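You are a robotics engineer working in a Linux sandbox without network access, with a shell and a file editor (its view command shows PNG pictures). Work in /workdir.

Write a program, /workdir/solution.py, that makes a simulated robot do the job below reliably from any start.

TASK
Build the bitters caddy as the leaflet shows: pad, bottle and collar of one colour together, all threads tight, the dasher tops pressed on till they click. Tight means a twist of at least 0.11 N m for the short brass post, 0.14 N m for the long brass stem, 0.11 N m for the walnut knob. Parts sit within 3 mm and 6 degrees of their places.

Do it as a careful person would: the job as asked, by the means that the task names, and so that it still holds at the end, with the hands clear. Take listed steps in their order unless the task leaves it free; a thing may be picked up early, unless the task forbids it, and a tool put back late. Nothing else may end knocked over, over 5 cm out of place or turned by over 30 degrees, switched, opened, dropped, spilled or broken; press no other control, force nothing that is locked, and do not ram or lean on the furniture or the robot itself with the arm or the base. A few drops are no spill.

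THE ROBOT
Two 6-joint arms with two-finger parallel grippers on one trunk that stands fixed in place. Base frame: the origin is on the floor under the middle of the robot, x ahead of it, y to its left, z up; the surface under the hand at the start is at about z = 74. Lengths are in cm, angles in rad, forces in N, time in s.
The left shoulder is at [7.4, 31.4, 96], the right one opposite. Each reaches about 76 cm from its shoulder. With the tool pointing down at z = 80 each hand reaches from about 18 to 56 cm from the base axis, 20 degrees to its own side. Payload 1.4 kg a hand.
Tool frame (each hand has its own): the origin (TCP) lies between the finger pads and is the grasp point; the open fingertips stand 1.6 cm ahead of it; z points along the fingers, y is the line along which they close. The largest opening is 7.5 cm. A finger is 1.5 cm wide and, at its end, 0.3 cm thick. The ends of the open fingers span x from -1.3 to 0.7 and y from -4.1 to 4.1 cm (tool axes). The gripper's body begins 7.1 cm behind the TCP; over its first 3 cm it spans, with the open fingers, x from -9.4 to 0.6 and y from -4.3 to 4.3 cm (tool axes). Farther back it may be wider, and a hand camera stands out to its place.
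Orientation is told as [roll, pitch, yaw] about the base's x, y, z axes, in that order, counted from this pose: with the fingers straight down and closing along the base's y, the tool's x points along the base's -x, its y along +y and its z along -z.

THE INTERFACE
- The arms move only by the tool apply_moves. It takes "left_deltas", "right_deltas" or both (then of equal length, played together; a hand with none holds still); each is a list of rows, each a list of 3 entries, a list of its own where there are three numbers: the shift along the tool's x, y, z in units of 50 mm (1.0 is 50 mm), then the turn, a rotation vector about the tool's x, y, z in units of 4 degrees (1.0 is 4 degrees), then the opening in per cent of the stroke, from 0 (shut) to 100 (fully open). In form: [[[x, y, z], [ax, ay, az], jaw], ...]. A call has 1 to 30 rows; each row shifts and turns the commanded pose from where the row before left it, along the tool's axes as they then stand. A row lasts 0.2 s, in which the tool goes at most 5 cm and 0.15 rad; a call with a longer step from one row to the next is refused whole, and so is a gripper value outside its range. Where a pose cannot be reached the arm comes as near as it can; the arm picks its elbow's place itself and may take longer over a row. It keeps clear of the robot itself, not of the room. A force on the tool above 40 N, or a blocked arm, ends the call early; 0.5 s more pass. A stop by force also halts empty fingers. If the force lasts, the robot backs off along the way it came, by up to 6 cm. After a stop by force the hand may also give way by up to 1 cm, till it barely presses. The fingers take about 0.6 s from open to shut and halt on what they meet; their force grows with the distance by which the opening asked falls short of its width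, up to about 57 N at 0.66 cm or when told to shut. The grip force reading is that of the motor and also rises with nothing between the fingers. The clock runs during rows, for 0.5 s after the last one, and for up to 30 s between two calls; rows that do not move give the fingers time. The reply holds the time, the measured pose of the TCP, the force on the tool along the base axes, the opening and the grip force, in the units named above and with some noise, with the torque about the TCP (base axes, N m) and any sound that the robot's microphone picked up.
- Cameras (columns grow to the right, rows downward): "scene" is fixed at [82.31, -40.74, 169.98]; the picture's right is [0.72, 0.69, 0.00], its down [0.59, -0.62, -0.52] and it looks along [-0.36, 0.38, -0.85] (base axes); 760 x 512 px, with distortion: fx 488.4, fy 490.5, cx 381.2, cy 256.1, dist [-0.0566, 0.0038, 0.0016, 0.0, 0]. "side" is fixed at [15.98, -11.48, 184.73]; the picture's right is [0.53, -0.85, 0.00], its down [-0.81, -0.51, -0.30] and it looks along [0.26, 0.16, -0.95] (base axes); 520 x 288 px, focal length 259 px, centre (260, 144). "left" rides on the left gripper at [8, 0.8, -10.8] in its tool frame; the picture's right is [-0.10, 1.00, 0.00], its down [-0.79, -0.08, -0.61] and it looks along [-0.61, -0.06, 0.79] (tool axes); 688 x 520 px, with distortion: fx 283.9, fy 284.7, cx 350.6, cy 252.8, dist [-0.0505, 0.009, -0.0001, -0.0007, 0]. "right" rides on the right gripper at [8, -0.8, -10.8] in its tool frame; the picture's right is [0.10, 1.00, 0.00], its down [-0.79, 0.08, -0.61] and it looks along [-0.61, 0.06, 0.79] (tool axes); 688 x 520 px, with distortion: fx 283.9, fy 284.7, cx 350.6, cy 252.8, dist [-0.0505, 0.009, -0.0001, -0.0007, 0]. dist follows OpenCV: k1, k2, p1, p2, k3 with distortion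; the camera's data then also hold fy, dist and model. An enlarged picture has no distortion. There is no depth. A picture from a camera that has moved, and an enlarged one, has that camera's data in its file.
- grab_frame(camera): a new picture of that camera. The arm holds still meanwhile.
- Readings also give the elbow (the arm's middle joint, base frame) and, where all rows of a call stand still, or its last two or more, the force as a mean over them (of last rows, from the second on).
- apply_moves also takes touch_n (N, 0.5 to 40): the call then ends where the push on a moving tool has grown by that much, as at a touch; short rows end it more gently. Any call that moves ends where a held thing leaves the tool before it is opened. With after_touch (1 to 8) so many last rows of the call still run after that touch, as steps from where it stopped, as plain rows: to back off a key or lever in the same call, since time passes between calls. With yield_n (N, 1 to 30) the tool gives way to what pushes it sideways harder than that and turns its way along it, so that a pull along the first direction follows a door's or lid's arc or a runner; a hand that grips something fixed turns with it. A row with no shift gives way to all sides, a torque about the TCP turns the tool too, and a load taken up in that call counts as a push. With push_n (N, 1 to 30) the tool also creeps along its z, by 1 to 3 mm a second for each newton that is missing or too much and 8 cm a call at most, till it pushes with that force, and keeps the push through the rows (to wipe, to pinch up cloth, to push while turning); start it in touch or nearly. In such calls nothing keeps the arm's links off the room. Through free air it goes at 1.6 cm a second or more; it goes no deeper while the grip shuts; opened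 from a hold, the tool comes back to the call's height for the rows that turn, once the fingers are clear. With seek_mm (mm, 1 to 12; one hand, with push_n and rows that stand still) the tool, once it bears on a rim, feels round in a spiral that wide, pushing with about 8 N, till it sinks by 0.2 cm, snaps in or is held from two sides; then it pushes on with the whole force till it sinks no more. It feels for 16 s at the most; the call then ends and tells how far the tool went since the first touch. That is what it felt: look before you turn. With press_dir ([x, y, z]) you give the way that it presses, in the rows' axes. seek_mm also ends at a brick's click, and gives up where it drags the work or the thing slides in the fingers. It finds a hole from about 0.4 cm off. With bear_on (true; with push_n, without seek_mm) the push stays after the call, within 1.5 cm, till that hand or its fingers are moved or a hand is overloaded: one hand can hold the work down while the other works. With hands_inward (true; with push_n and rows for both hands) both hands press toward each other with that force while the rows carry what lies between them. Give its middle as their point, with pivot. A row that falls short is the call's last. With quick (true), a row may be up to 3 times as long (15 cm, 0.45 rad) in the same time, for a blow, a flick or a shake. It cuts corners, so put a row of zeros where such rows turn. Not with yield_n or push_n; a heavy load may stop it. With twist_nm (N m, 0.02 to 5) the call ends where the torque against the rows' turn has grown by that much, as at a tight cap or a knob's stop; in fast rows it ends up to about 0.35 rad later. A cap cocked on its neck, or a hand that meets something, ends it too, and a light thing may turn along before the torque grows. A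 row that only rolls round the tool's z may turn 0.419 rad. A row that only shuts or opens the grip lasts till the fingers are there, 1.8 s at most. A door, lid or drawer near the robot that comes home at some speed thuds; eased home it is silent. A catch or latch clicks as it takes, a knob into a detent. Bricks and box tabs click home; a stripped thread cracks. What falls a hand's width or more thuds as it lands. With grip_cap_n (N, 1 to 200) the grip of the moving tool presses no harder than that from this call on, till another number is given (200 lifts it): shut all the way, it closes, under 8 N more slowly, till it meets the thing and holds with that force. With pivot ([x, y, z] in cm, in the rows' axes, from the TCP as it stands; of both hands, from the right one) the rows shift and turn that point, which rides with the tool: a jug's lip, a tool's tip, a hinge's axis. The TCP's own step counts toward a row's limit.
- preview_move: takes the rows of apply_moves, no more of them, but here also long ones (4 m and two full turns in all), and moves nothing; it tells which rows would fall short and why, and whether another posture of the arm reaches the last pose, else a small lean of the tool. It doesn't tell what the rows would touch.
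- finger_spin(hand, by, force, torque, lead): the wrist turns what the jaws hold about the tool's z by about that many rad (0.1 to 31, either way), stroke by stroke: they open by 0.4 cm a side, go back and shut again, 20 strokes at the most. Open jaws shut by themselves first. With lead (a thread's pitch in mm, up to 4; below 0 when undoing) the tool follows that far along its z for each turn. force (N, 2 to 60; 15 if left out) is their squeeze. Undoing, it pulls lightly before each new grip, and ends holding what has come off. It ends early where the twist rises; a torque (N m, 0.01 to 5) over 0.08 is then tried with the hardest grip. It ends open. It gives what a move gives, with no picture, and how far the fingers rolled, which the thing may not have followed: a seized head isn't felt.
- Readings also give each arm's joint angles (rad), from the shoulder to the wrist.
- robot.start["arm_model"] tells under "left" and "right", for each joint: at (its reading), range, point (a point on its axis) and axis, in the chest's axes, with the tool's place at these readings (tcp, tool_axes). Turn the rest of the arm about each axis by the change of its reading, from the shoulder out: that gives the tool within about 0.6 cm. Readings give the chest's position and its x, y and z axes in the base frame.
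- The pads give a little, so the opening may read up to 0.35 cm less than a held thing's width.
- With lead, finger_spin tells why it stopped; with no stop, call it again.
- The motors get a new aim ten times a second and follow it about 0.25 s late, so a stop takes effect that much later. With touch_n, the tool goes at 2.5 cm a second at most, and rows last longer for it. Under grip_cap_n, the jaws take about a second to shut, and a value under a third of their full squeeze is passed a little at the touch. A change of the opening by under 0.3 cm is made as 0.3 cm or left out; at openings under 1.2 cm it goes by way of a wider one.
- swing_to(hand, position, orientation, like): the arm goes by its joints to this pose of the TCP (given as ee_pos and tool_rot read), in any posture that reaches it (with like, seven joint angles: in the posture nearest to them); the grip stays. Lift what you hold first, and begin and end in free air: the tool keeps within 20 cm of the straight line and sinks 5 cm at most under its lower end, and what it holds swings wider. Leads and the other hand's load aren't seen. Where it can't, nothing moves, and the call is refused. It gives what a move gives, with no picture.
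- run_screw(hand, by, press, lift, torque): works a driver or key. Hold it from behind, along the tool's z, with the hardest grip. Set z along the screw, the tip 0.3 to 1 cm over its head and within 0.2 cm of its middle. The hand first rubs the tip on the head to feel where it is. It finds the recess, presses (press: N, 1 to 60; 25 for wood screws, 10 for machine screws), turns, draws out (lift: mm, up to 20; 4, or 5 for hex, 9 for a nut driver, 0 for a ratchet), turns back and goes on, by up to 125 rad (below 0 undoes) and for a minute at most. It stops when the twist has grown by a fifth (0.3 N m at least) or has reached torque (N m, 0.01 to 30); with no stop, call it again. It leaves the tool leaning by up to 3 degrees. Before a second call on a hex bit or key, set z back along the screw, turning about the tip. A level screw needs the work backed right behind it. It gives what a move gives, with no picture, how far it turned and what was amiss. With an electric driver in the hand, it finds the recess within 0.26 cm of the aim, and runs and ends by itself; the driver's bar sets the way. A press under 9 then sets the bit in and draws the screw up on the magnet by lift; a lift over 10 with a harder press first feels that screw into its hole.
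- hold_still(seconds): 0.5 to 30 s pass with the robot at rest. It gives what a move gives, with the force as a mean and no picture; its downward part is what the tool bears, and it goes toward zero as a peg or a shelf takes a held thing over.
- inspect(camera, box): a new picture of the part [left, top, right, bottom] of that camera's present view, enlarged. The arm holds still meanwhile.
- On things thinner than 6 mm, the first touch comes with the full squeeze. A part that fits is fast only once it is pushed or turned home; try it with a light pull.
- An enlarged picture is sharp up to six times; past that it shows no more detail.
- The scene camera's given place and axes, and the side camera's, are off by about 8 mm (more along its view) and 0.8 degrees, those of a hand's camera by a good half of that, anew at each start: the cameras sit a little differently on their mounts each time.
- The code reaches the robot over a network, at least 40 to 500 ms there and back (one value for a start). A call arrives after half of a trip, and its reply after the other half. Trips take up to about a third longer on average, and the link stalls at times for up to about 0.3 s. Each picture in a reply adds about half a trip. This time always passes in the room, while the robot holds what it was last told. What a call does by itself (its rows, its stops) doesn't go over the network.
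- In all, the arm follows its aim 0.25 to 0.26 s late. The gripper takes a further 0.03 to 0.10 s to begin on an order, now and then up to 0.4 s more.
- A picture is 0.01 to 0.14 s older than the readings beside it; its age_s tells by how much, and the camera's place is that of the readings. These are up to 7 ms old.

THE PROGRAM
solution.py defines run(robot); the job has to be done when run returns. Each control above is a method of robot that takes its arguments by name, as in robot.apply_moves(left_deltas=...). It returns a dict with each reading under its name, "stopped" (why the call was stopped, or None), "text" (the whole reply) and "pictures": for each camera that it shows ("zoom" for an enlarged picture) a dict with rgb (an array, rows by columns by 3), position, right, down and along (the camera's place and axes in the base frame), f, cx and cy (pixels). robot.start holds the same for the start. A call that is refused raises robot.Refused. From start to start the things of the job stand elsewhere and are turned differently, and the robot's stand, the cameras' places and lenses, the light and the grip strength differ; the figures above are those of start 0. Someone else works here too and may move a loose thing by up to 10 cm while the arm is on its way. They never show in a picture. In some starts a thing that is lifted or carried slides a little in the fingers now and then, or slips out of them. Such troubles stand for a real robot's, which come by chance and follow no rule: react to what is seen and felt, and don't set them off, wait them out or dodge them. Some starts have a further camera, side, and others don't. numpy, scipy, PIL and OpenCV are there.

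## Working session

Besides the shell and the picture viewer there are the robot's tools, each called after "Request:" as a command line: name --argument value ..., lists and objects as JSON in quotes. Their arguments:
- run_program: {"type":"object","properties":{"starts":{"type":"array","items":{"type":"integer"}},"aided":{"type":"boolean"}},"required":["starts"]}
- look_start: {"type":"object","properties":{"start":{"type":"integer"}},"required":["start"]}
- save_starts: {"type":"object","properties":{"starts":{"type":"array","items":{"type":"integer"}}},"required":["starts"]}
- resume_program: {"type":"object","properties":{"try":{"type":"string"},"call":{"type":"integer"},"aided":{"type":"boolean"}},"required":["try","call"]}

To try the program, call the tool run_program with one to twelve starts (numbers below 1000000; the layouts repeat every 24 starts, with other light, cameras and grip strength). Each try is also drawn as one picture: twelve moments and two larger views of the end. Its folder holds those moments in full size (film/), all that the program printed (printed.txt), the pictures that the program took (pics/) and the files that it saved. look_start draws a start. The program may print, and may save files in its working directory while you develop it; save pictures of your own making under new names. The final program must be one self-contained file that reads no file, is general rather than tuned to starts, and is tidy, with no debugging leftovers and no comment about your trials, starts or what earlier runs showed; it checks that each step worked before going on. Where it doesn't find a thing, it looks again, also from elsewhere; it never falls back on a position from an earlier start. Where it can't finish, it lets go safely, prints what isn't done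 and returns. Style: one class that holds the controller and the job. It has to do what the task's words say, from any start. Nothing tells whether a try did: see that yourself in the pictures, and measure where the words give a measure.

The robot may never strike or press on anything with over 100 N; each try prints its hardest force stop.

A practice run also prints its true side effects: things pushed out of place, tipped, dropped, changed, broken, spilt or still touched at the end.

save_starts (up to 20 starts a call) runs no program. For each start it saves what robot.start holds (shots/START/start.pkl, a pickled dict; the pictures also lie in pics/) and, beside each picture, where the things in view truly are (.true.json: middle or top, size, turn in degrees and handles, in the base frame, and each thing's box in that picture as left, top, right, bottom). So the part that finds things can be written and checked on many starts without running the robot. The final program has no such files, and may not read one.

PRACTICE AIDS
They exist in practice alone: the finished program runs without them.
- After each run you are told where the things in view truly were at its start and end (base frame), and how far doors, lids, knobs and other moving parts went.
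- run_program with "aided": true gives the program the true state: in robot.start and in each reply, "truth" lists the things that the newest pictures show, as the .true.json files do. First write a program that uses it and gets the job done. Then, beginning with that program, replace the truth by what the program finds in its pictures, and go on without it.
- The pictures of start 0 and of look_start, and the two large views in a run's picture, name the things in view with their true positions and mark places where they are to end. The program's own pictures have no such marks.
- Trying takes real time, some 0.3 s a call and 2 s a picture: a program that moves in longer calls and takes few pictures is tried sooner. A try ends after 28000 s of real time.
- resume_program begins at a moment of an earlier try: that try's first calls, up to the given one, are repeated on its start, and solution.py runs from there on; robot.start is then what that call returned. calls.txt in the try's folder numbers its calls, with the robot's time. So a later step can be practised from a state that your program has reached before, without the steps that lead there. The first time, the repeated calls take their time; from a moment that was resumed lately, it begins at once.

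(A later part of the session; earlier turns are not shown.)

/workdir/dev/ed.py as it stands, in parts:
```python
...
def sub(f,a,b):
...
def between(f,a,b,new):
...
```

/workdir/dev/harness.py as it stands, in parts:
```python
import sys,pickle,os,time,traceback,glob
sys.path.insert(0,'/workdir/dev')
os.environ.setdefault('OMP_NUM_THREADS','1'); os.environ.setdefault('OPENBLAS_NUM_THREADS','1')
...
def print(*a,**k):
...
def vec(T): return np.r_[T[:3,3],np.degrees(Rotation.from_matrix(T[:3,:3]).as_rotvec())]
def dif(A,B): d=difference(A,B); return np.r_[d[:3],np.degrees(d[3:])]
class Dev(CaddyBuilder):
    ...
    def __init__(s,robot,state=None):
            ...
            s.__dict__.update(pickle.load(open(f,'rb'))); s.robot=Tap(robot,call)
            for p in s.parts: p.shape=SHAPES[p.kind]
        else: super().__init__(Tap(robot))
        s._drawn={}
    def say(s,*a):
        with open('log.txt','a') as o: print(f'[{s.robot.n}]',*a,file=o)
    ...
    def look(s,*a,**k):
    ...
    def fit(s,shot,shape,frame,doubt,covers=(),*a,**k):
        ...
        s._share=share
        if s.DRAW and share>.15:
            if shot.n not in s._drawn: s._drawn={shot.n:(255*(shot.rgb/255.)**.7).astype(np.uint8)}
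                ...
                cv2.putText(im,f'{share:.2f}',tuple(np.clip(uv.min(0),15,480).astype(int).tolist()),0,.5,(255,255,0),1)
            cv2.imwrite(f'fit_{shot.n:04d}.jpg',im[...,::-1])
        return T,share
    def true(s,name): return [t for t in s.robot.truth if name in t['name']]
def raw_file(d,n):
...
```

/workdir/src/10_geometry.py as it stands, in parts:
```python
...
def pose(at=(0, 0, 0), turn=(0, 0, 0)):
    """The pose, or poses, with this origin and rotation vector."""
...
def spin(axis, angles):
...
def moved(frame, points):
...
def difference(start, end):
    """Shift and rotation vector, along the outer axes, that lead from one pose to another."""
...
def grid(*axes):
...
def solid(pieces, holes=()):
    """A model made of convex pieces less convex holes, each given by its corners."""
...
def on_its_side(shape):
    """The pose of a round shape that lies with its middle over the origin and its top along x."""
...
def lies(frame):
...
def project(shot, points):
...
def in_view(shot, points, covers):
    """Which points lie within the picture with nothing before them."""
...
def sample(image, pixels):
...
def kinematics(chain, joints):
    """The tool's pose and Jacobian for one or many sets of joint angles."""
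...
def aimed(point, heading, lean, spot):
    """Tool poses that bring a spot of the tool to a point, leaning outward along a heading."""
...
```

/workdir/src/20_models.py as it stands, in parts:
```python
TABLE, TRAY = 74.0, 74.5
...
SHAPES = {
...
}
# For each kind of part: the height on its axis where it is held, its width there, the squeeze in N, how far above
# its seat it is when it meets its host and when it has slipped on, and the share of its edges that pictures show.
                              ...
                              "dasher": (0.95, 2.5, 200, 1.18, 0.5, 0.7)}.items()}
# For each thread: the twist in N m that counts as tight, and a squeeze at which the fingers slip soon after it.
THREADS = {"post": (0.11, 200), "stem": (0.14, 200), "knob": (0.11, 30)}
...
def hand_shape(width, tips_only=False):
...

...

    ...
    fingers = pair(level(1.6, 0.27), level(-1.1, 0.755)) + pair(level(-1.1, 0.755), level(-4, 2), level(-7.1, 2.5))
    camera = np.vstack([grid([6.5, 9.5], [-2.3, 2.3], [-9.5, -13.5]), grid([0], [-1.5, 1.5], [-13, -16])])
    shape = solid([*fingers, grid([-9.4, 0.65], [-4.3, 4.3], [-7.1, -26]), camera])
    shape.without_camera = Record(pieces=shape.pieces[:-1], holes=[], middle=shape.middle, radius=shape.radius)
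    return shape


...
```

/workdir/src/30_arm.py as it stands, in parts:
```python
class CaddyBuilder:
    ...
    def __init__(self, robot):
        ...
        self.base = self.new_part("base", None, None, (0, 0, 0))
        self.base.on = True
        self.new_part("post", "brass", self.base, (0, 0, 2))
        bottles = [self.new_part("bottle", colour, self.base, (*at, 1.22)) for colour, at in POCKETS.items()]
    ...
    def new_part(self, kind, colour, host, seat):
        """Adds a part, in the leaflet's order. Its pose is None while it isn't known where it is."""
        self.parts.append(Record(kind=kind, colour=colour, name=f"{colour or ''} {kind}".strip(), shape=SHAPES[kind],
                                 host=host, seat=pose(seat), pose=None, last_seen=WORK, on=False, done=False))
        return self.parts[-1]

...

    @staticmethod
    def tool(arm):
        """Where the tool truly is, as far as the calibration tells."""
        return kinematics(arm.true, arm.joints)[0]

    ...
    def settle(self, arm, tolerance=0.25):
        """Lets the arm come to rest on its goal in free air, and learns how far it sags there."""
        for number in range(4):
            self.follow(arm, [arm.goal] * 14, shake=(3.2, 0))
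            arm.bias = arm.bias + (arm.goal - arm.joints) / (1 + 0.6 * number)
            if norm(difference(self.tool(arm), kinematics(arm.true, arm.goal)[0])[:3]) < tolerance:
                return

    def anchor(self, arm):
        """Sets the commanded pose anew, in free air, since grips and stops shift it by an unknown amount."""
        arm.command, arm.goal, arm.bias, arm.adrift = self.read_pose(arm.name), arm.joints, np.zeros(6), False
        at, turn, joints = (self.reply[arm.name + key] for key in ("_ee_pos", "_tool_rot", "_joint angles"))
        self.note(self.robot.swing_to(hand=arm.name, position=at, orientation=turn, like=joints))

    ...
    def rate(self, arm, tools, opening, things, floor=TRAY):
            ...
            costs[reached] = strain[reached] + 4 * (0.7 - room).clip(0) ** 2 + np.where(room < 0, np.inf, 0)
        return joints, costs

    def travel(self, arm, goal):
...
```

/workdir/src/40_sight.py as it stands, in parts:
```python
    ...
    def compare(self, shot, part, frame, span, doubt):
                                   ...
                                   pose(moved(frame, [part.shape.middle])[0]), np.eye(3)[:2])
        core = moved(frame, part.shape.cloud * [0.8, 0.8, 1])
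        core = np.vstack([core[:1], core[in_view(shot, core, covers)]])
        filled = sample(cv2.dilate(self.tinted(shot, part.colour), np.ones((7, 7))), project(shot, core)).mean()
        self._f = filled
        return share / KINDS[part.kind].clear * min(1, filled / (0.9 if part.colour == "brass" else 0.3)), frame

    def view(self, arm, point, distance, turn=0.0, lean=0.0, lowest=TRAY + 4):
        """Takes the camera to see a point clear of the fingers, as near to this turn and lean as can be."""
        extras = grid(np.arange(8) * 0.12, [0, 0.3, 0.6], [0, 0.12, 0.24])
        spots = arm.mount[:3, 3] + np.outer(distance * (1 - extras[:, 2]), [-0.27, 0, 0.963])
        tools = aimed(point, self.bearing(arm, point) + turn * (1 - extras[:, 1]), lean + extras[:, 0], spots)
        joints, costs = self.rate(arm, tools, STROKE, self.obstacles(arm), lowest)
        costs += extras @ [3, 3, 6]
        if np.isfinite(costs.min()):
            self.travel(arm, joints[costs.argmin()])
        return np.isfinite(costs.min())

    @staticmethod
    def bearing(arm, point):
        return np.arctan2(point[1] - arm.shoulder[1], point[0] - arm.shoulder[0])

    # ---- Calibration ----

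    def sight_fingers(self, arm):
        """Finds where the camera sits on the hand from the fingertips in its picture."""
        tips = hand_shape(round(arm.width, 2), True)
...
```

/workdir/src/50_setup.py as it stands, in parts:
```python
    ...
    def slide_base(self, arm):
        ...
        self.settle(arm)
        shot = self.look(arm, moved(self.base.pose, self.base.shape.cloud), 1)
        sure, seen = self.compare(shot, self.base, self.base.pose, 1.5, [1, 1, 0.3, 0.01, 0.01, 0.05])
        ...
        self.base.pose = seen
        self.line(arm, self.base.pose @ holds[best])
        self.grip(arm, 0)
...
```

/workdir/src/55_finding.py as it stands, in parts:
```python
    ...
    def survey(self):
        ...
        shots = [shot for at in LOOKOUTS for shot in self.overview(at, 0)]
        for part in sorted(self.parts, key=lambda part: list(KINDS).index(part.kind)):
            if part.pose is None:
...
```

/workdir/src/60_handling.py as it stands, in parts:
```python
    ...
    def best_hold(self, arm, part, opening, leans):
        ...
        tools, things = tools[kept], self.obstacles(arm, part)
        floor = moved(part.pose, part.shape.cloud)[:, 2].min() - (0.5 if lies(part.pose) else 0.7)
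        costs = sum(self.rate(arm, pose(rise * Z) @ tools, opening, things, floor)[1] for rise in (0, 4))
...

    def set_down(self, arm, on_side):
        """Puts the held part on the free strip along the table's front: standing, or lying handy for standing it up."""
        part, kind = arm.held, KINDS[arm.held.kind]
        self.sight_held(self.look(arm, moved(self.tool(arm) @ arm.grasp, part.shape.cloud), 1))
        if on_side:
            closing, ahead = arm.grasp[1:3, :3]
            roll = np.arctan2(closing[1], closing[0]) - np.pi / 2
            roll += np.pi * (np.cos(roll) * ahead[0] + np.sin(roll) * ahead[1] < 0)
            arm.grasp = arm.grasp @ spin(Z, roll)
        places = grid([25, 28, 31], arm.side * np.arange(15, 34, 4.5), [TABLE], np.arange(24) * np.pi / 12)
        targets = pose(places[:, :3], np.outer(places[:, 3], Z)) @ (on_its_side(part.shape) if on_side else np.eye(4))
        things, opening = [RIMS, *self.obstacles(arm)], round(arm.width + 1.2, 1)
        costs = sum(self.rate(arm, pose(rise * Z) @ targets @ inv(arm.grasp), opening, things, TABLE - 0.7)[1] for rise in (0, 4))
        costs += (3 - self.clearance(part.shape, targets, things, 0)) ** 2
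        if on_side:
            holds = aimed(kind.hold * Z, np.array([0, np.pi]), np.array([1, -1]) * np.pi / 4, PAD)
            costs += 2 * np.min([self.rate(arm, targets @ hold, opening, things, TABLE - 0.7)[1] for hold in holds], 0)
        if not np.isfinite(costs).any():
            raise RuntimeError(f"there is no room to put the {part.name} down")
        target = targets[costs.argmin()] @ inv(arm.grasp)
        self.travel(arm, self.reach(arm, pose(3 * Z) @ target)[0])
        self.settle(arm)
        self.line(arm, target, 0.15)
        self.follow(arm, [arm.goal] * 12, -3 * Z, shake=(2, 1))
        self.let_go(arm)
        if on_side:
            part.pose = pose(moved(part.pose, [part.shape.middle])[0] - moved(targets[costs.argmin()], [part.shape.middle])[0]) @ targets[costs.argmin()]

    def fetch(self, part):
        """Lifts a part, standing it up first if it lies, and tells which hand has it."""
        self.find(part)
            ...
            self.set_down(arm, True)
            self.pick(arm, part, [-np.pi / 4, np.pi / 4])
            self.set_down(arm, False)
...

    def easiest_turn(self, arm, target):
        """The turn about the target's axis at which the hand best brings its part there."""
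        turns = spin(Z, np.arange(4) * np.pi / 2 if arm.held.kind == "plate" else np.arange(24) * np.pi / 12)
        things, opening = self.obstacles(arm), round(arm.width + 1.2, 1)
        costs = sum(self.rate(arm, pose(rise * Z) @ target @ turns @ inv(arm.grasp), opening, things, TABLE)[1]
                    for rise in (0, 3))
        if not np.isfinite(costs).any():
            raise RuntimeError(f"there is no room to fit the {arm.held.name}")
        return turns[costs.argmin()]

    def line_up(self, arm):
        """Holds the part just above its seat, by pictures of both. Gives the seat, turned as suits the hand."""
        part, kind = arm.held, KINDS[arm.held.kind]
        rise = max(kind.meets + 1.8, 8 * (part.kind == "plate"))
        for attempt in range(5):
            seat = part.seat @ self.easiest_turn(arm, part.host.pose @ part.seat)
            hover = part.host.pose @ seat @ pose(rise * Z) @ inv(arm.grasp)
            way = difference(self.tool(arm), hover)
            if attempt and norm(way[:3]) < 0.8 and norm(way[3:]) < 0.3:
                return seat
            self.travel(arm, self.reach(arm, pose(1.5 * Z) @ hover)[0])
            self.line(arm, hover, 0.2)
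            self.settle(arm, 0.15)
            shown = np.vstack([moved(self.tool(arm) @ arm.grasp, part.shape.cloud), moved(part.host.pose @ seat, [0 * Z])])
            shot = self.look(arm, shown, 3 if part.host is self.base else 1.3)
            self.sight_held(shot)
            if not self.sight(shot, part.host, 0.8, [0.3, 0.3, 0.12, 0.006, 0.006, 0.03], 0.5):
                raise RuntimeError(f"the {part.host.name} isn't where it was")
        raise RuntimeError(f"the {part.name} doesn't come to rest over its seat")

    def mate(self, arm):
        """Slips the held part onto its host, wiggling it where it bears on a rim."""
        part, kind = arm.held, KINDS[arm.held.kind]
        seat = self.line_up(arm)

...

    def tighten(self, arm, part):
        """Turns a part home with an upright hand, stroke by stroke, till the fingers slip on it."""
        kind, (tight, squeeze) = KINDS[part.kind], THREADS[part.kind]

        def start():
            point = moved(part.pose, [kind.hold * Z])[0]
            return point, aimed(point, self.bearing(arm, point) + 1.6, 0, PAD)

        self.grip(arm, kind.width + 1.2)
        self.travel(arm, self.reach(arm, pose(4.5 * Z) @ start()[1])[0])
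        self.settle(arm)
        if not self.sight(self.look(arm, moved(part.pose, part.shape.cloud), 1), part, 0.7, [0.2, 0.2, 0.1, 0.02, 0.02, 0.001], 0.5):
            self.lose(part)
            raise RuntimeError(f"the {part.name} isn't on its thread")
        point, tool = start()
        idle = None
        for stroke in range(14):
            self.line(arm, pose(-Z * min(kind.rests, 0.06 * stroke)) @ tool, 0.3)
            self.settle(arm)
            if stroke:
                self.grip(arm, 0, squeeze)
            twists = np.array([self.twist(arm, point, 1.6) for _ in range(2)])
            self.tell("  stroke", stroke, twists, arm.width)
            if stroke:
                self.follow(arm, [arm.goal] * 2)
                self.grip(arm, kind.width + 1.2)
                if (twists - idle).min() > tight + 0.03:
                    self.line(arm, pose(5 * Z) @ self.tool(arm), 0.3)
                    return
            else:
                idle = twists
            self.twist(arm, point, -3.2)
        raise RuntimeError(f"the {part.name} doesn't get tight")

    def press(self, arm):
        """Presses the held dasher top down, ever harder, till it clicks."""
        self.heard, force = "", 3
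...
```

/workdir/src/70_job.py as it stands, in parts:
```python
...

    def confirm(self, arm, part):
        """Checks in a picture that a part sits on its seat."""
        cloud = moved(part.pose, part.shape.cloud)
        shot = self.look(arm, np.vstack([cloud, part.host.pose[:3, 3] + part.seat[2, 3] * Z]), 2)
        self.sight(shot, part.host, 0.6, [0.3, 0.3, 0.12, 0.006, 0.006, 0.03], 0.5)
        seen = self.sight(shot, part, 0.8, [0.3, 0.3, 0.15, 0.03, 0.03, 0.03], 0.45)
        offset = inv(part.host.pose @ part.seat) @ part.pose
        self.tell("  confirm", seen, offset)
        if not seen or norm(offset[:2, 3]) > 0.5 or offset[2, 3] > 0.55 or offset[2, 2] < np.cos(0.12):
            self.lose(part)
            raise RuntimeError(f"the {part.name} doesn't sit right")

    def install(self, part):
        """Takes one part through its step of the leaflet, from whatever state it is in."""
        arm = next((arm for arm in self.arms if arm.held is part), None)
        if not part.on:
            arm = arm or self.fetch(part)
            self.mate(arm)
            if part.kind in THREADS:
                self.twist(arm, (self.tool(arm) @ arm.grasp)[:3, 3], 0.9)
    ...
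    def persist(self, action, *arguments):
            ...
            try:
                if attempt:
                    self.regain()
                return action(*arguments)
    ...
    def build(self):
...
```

View /workdir/tmp/a.png

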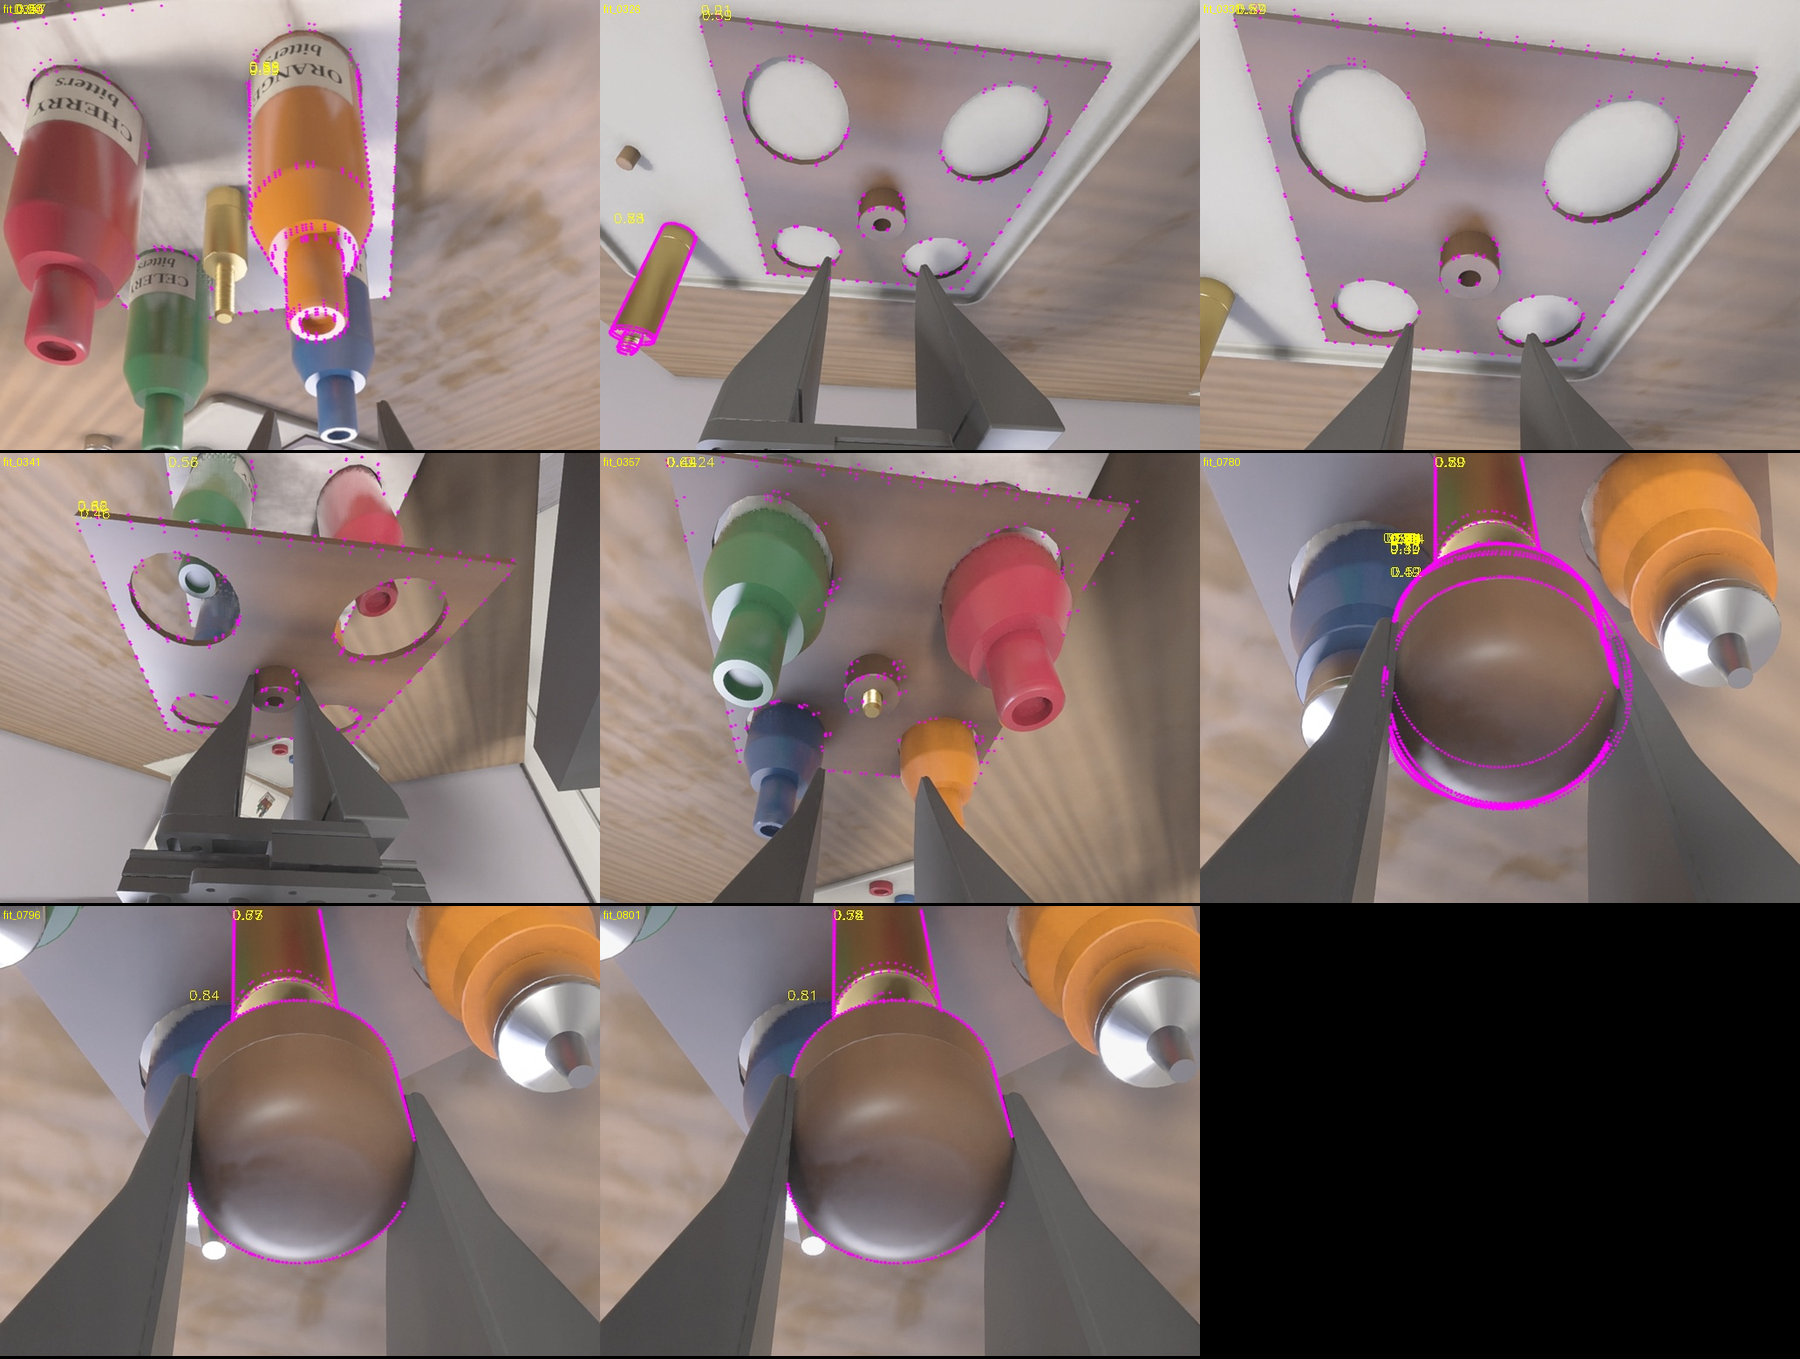

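```bash
cd /workdir; cat > tmp/e.py <<'E'
import sys; sys.path.insert(0,'/workdir/dev')
from ed import *
between('20_models.py','# For each kind of part','# For each thread','''# For each kind of part: the height on its axis where it is held, its width there, and the squeeze in N; how far above
# its seat it is lined up, meets its host, and rests once slipped on; and the share of its edges that pictures show.
KINDS = {kind: Record(**dict(zip(("hold", "width", "squeeze", "hovers", "meets", "rests", "clear"), values)))
         for kind, values in {"plate": (1.25, 2.36, 60, 8, 2.6, 0, 0.85),
                              "bottle": (9.6, 1.8, 50, 2.8, 0.78, 0, 0.55),
                              "stem": (5.6, 1.9, 45, 3, 0.8, 0.37, 0.8),
                              "collar": (0.8, 3.28, 25, 4.8, 2.6, 0, 0.75),
                              "knob": (1.2, 3.2, 30, 4.2, 0.8, 0.37, 0.95),
                              "post": (2.6, 1.87, 35, 3, 0.8, 0.37, 0.75),
                              "dasher": (0.95, 2.5, 200, 3.6, 1.18, 0.3, 0.7)}.items()}
''')
between('20_models.py','    camera = np.vstack','    return shape','''    body = np.vstack([grid([0.65], [-4.3, 4.3], [-7.1, -26]), grid([-9.7], [-4.3, 4.3], [-5.3, -26])])
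    camera = np.vstack([grid([6.5, 10], [-2.5, 2.5], [-9.2, -13.5]), grid([0], [-1.5, 1.5], [-13, -16])])
    shape = solid([*fingers, body, camera])
    shape.without_camera = Record(pieces=shape.pieces[:-1], holes=[], middle=shape.middle, radius=shape.radius)
''')
sub('30_arm.py','''        self.base.on = True
''','''        self.base.on = self.base.done = True
        self.chance, self.whim = np.random.default_rng(0), 0  # after a setback, other ways get their chance
''')
between('30_arm.py','''        self.parts.append(Record(kind=kind''','''        return self.parts[-1]''','''        place = (host.place if host else np.eye(4)) @ pose(seat)
        self.parts.append(Record(kind=kind, colour=colour, name=f"{colour or ''} {kind}".strip(), shape=SHAPES[kind],
                                 host=host, seat=pose(seat), place=place, pose=None, last_seen=WORK, on=False, done=False))
''')
between('30_arm.py','''        for number in range(4):
            self.follow(arm, [arm.goal] * 14''','''    def anchor''','''        for number in range(4):
            self.follow(arm, [arm.goal] * 14, shake=(3.2, 0))
            arm.bias = arm.bias + (arm.goal - arm.joints) / (1 + 0.6 * number)
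            miss = norm(difference(self.tool(arm), kinematics(arm.true, arm.goal)[0])[:3])
            if miss < tolerance:
                return
            if number and miss > 0.7:
                arm.goal, arm.bias, arm.adrift = arm.joints, np.zeros(6), True
                raise RuntimeError("something is in the hand's way")

''')
sub('30_arm.py','''        return joints, costs
''','''        return joints, costs + self.whim * self.chance.random(len(tools))
''')
sub('40_sight.py','''    @staticmethod
    def outline(shot, shape, frame, count, covers=()):
        """Points on the shape's edges that the picture should show, their pixels and the normals there."""
''','''    def outline(self, shot, shape, frame, count, covers=()):
        """Points on the edges of a shape, or a group, that the picture should show, their pixels and normals."""
        if hasattr(shape, "members"):
            group = [Record(shape=part.shape, pose=frame @ part.place) for part in shape.members]
            return [np.vstack(column) for column in zip(*(
                self.outline(shot, one.shape, one.pose, int(count * min(one.shape.radius / 8, 1)),
                             [other for other in [*covers, *group] if other is not one]) for one in group))]
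''')
between('40_sight.py','''        core = moved(frame''','''    def view(''','''        core = moved(frame, part.shape.cloud * [0.8, 0.8, 1])
        core = np.vstack([core[:1], core[in_view(shot, core, covers)]])
        filled = sample(cv2.dilate(self.tinted(shot, part.colour), np.ones((7, 7))), project(shot, core)).mean()
        needed = 0.3 if part.colour != "brass" else 0.9 if lies(frame) else 0.01 if part.on else 0.5
        return share / KINDS[part.kind].clear * min(1, (filled + 0.01) / needed), frame

    def sight_caddy(self, shot, span=0.7, turns=(0,)):
        """Corrects the pose of all that is built so far, as one thing, and tells whether the picture shows it."""
        caddy = Record(members=[part for part in self.parts if part.done])
        covers, plane = [shot.hand, *self.known(*caddy.members)], np.eye(3)[:2]
        doubt, about = [span, span, 0.25, 0.01, 0.01, 0.05], pose(self.base.pose[:3, 3] + 5 * Z)
        seen, share = self.fit(shot, caddy, self.base.pose, doubt, covers, about, reaches=(9, 6, 4, 2.5, 1.5))
        for turn in turns:
            if share < 0.55:
                found = self.locate(shot, caddy, self.base.pose @ spin(Z, turn), span, doubt, covers, about, plane)
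                seen, share = max((seen, share), found, key=lambda one: one[1])
        self._sure = share
        if share > 0.35:
            for part in self.known():
                if part.on:
                    part.pose = seen @ (part.place if part.done else inv(self.base.pose) @ part.pose) if part is not self.base else part.pose
            self.base.pose = seen
        return share > 0.35

''')
between('40_sight.py','''            for part in self.known():
                if part.on:''','''        return share > 0.35''','''            shift = seen @ inv(self.base.pose)
            for part in self.known():
                part.pose = seen @ part.place if part.done else shift @ part.pose if part.on else part.pose
''')
between('50_setup.py','''        shot = self.look(arm, moved(self.base.pose''','''        self.line(arm, self.base.pose @ holds[best])''','''        if not self.sight_caddy(self.look(arm, moved(self.base.pose, self.base.shape.cloud), 1), 1.5):
            return
''')
sub('55_finding.py','''        for part in sorted(self.parts, key''','''        for part in sorted(self.parts[1:], key''')
sub('55_finding.py','''    @staticmethod
    def lose''','''    def find_caddy(self, arm):
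        """Looks for what is built so far from further off, in case it has been pushed or turned."""
        for turn in (0, 0.8, -0.8):
            point = self.base.pose[:3, 3] + 4 * Z
            if self.view(arm, point, 38, turn, 0, TABLE + 22):
                shot = self.look(arm, point + grid([-8, 8], [-8, 8], [0]), 10)
                if self.sight_caddy(shot, 11, sorted(np.arange(-7, 8) * 0.1, key=abs)):
                    return
        raise RuntimeError("the caddy isn't to be found")

    @staticmethod
    def lose''')
sub('60_handling.py',"floor = moved(part.pose, part.shape.cloud)[:, 2].min() - (0.5 if lies(part.pose) else 0.7)","floor = moved(part.pose, part.shape.cloud)[:, 2].min() - 0.35")
between('60_handling.py','''    def set_down''','''    def fetch''','''    def set_down(self, arm, on_side):
        """Puts the held part on the free strip along the table's front: standing, or lying handy for standing it up."""
        part = arm.held
        self.sight_held(self.look(arm, moved(self.tool(arm) @ arm.grasp, part.shape.cloud), 1))
        closing, ahead = arm.grasp[1:3, :3]
        roll = np.arctan2(-closing[0], closing[1])
        arm.grasp = arm.grasp @ spin(Z, roll + np.pi * (ahead[:2] @ [np.cos(roll), np.sin(roll)] < 0))
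        rest = on_its_side(part.shape) if on_side else np.eye(4)
        # A hand that would lean too far leaves the part slightly tipped, and it rocks upright.
        tipped = rest if on_side else spin(Y, np.clip(np.arccos(-ahead[2]) - STEEPEST, 0, 0.15))
        tipped = pose(-Z * moved(tipped, part.shape.cloud)[:, 2].min()) @ tipped
        places = grid([25, 28, 31], arm.side * np.arange(15, 34, 4.5), [TABLE], np.arange(24) * np.pi / 12)
        places = pose(places[:, :3], np.outer(places[:, 3], Z))
        things, opening = [RIMS, *self.obstacles(arm)], round(arm.width + 1.2, 1)
        holds = [tipped @ inv(arm.grasp)] + [rest @ aimed(KINDS[part.kind].hold * Z, np.pi, ASKEW, PAD)] * on_side
        costs = sum(self.rate(arm, pose(rise * Z) @ places @ hold, opening, things, TABLE - 0.5)[1]
                    for rise in (0, 4) for hold in holds)
        costs += (3 - self.clearance(part.shape, places @ rest, things, 0)) ** 2
        if not np.isfinite(costs).any():
            raise RuntimeError(f"there is no room to put the {part.name} down")
        place = places[costs.argmin()]
        self.travel(arm, self.reach(arm, pose(3 * Z) @ place @ holds[0])[0])
        self.settle(arm)
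        self.line(arm, place @ holds[0], 0.15)
        self.follow(arm, [arm.goal] * 12, -3 * Z, shake=(2, 1))
        self.tell("  set down", inv(place @ tipped) @ self.tool(arm) @ arm.grasp, self.reply[arm.name + "_moment"])
        self.let_go(arm)
        part.pose = place @ rest

''')
sub('60_handling.py','self.pick(arm, part, [-np.pi / 4, np.pi / 4])','self.pick(arm, part, [ASKEW])')
sub('20_models.py','PITCH =','''STEEPEST, ASKEW = 0.7, -0.84  # the hand's greatest lean over the table, and its lean against a part to be stood up
PITCH =''')
between('60_handling.py','''    def easiest_turn''','''    def mate''','''    def easiest_turn(self, arm, target):
        """The turn about the target's axis at which the hand best brings its part there."""
        part = arm.held
        turns = spin(Z, np.arange(4) * np.pi / 2 if part.kind == "plate" else np.arange(24) * np.pi / 12)
        things, opening = self.obstacles(arm), round(arm.width + 1.2, 1)
        stages = [np.eye(4), pose(KINDS[part.kind].hovers * Z)] + [spin(Z, -0.9)] * (part.kind in THREADS)
        costs = sum(self.rate(arm, target @ stage @ turns @ inv(arm.grasp), opening, things, TABLE)[1] for stage in stages)
        if not np.isfinite(costs).any():
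            raise RuntimeError(f"there is no room to fit the {part.name}")
        return turns[costs.argmin()]

    def line_up(self, arm):
        """Holds the part just above its seat, by pictures of both. Gives the seat, turned as suits the hand."""
        part, kind, planned = arm.held, KINDS[arm.held.kind], None
        for attempt in range(5):
            if planned is None or norm(difference(planned, arm.grasp)[3:]) > 0.1:
                seat, planned = part.seat @ self.easiest_turn(arm, part.host.pose @ part.seat), arm.grasp
            hover = part.host.pose @ seat @ pose(kind.hovers * Z) @ inv(arm.grasp)
            way = difference(self.tool(arm), hover)
            if attempt and norm(way[:3]) < 0.8 and norm(way[3:]) < 0.06:
                return seat
            self.travel(arm, self.reach(arm, pose(1.5 * Z) @ hover)[0])
            self.line(arm, hover, 0.2)
            self.settle(arm, 0.15)
            shown = np.vstack([moved(self.tool(arm) @ arm.grasp, part.shape.cloud), moved(part.host.pose @ seat, [-2 * Z])])
            shot = self.look(arm, shown, 3)
            self.sight_held(shot)
            if not self.sight_caddy(shot):
                self.find_caddy(arm)
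            elif part.host.kind == "bottle":
                self.sight(shot, part.host, 0.2, [0.08, 0.08, 0.01, 0.003, 0.003, 0.001], 0.6)
        raise RuntimeError(f"the {part.name} doesn't come to rest over its seat")

''')
between('60_handling.py','''    def tighten''','''    def press''','''    def tighten(self, arm, part):
        """Turns a part home with an upright hand, stroke by stroke, till the fingers slip on it."""
        kind, (tight, squeeze) = KINDS[part.kind], THREADS[part.kind]

        def start(rise):
            point = moved(self.base.pose @ part.place, [(kind.hold + rise) * Z])[0]
            return point, aimed(point, self.bearing(arm, point) + 1.6, 0, PAD)

        self.grip(arm, kind.width + 1.2)
        self.travel(arm, self.reach(arm, start(5)[1])[0])
        self.settle(arm)
        if not self.sight_caddy(self.look(arm, moved(part.pose, part.shape.cloud), 3)):
            self.find_caddy(arm)
            raise RuntimeError("the caddy has moved")
        free = []
        for stroke in range(14):
            point, tool = start(max(0, kind.rests - 0.06 * stroke))
            self.line(arm, tool, 0.3)
            self.settle(arm)
            if stroke:  # the first stroke, with open fingers, tells the wrist's own friction
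                self.grip(arm, 0, squeeze)
                if abs(arm.width - kind.width + 0.1) > 0.3:
                    self.lose(part)
                    raise RuntimeError(f"the {part.name} isn't on its thread")
            twists = [self.twist(arm, point, 1.6) for _ in range(2)]
            self.tell("  stroke", stroke, twists, arm.width)
            self.follow(arm, [arm.goal] * 2)
            self.grip(arm, kind.width + 1.2)
            if stroke and min(twists) - np.median(free) > tight + 0.03:
                self.line(arm, pose(5 * Z) @ self.tool(arm), 0.3)
                return
            free += twists
            self.twist(arm, point, -3.2)
        raise RuntimeError(f"the {part.name} doesn't get tight")

''')
between('70_job.py','''    def confirm''','''    def install''','''    def confirm(self, arm, part):
        """Checks in a picture that a part sits in its place, looking from other sides if it doesn't seem so."""
        seen = False
        for turn in (None, 0, 0.9, -0.9):
            cloud = moved(self.base.pose @ part.place, part.shape.cloud)
            if turn is None or self.view(arm, cloud.mean(0), 24, turn, 0.3, TABLE + 20):
                shot = self.look(arm, cloud, 3)
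                if self.sight_caddy(shot) and self.sight(shot, part, 0.8, [0.3, 0.3, 0.15, 0.03, 0.03, 0.03], 0.5):
                    seen, offset = True, inv(self.base.pose @ part.place) @ part.pose
                    self.tell("  confirm", offset)
                    if norm(offset[:3, 3]) < 0.3 and offset[2, 2] > np.cos(0.08):
                        return
        if not seen:
            self.lose(part)
        elif part.kind not in (*THREADS, "dasher") or norm(offset[:2, 3]) > 0.6:
            part.on = False
        raise RuntimeError(f"the {part.name} isn't in its place")

''')
sub('70_job.py','''            try:
                if attempt:''','''            self.whim = 0.15 * max(0, attempt - 1)
            try:
                if attempt:''')
build()
s=open('/workdir/dev/harness.py').read()
s+='''def _sc(s,*a):
    T=s.base.pose; r=CaddyBuilder.sight_caddy(s,*a); s.say('    caddy',r,round(s._sure,2),dif(T,s.base.pose).round(2)); return r
Dev.sight_caddy=_sc
'''
s=s.replace('''            for p in s.parts: p.shape=SHAPES[p.kind]
''','''            for p in s.parts:
                p.shape=SHAPES[p.kind]; p.place=(p.host.place if p.host else np.eye(4))@p.seat
            s.base.done=True; s.__dict__.setdefault('chance',np.random.default_rng(0)); s.whim=0
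''')
# draw only the chosen fit
s=s.replace('''        if s.DRAW and share>.15:''','''        if not getattr(s,'_in',0): s.draw(shot,shape,T,share,covers)
        return T,share
    def locate(s,shot,shape,frame,span,doubt,covers=(),*a,**k):
        s._in=1; T,share=super().locate(shot,shape,frame,span,doubt,covers,*a,**k); s._in=0; s.draw(shot,shape,T,share,covers); return T,share
    def draw(s,shot,shape,T,share,covers):
        if s.DRAW and share>.15:''').replace('''im[...,::-1])
        return T,share
''','''im[...,::-1])
''')
open('/workdir/dev/harness.py','w').write(s)
E
python3 tmp/e.py; python3 -c "
import sys; sys.path.insert(0,'dev')
from harness import *
print(vec(aimed([0,0,0],np.pi,ASKEW,[0,0,0])), (on_its_side(SHAPES['post'])@aimed([0,0,0],np.pi,ASKEW,[0,0,0]))[:3,:3], (spin(Y,.14)@aimed([0,0,0],np.pi,ASKEW,[0,0,0]))[:3,:3])
"; ls runs/024_start49/state* runs/024_start58/state* | tr '\n' ' '
```

```text
[  0.      0.      0.    164.356  -0.     73.397] [[ 0.745 -0.    -0.667]
 [-0.    -1.    -0.   ]
 [-0.667  0.    -0.745]] [[ 0.765 -0.     0.644]
 [-0.    -1.    -0.   ]
 [ 0.644  0.    -0.765]]
runs/024_start49/state_127.pkl runs/024_start49/state_165.pkl runs/024_start49/state_203.pkl runs/024_start49/state_242.pkl runs/024_start49/state_280.pkl runs/024_start49/state_319.pkl runs/024_start49/state_63.pkl runs/024_start49/state_88.pkl runs/024_start58/state_193.pkl runs/024_start58/state_226.pkl runs/024_start58/state_255.pkl runs/024_start58/state_289.pkl runs/024_start58/state_320.pkl runs/024_start58/state_357.pkl runs/024_start58/state_464.pkl runs/024_start58/state_497.pkl runs/024_start58/state_527.pkl runs/024_start58/state_561.pkl runs/024_start58/state_597.pkl runs/024_start58/state_61.pkl runs/024_start58/state_635.pkl runs/024_start58/state_656.pkl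 runs/024_start58/state_691.pkl runs/024_start58/state_725.pkl runs/024_start58/state_760.pkl runs/024_start58/state_790.pkl runs/024_start58/state_796.pkl runs/024_start58/state_812.pkl runs/024_start58/state_828.pkl runs/024_start58/state_844.pkl runs/024_start58/state_858.pkl runs/024_start58/state_86.pkl 
```

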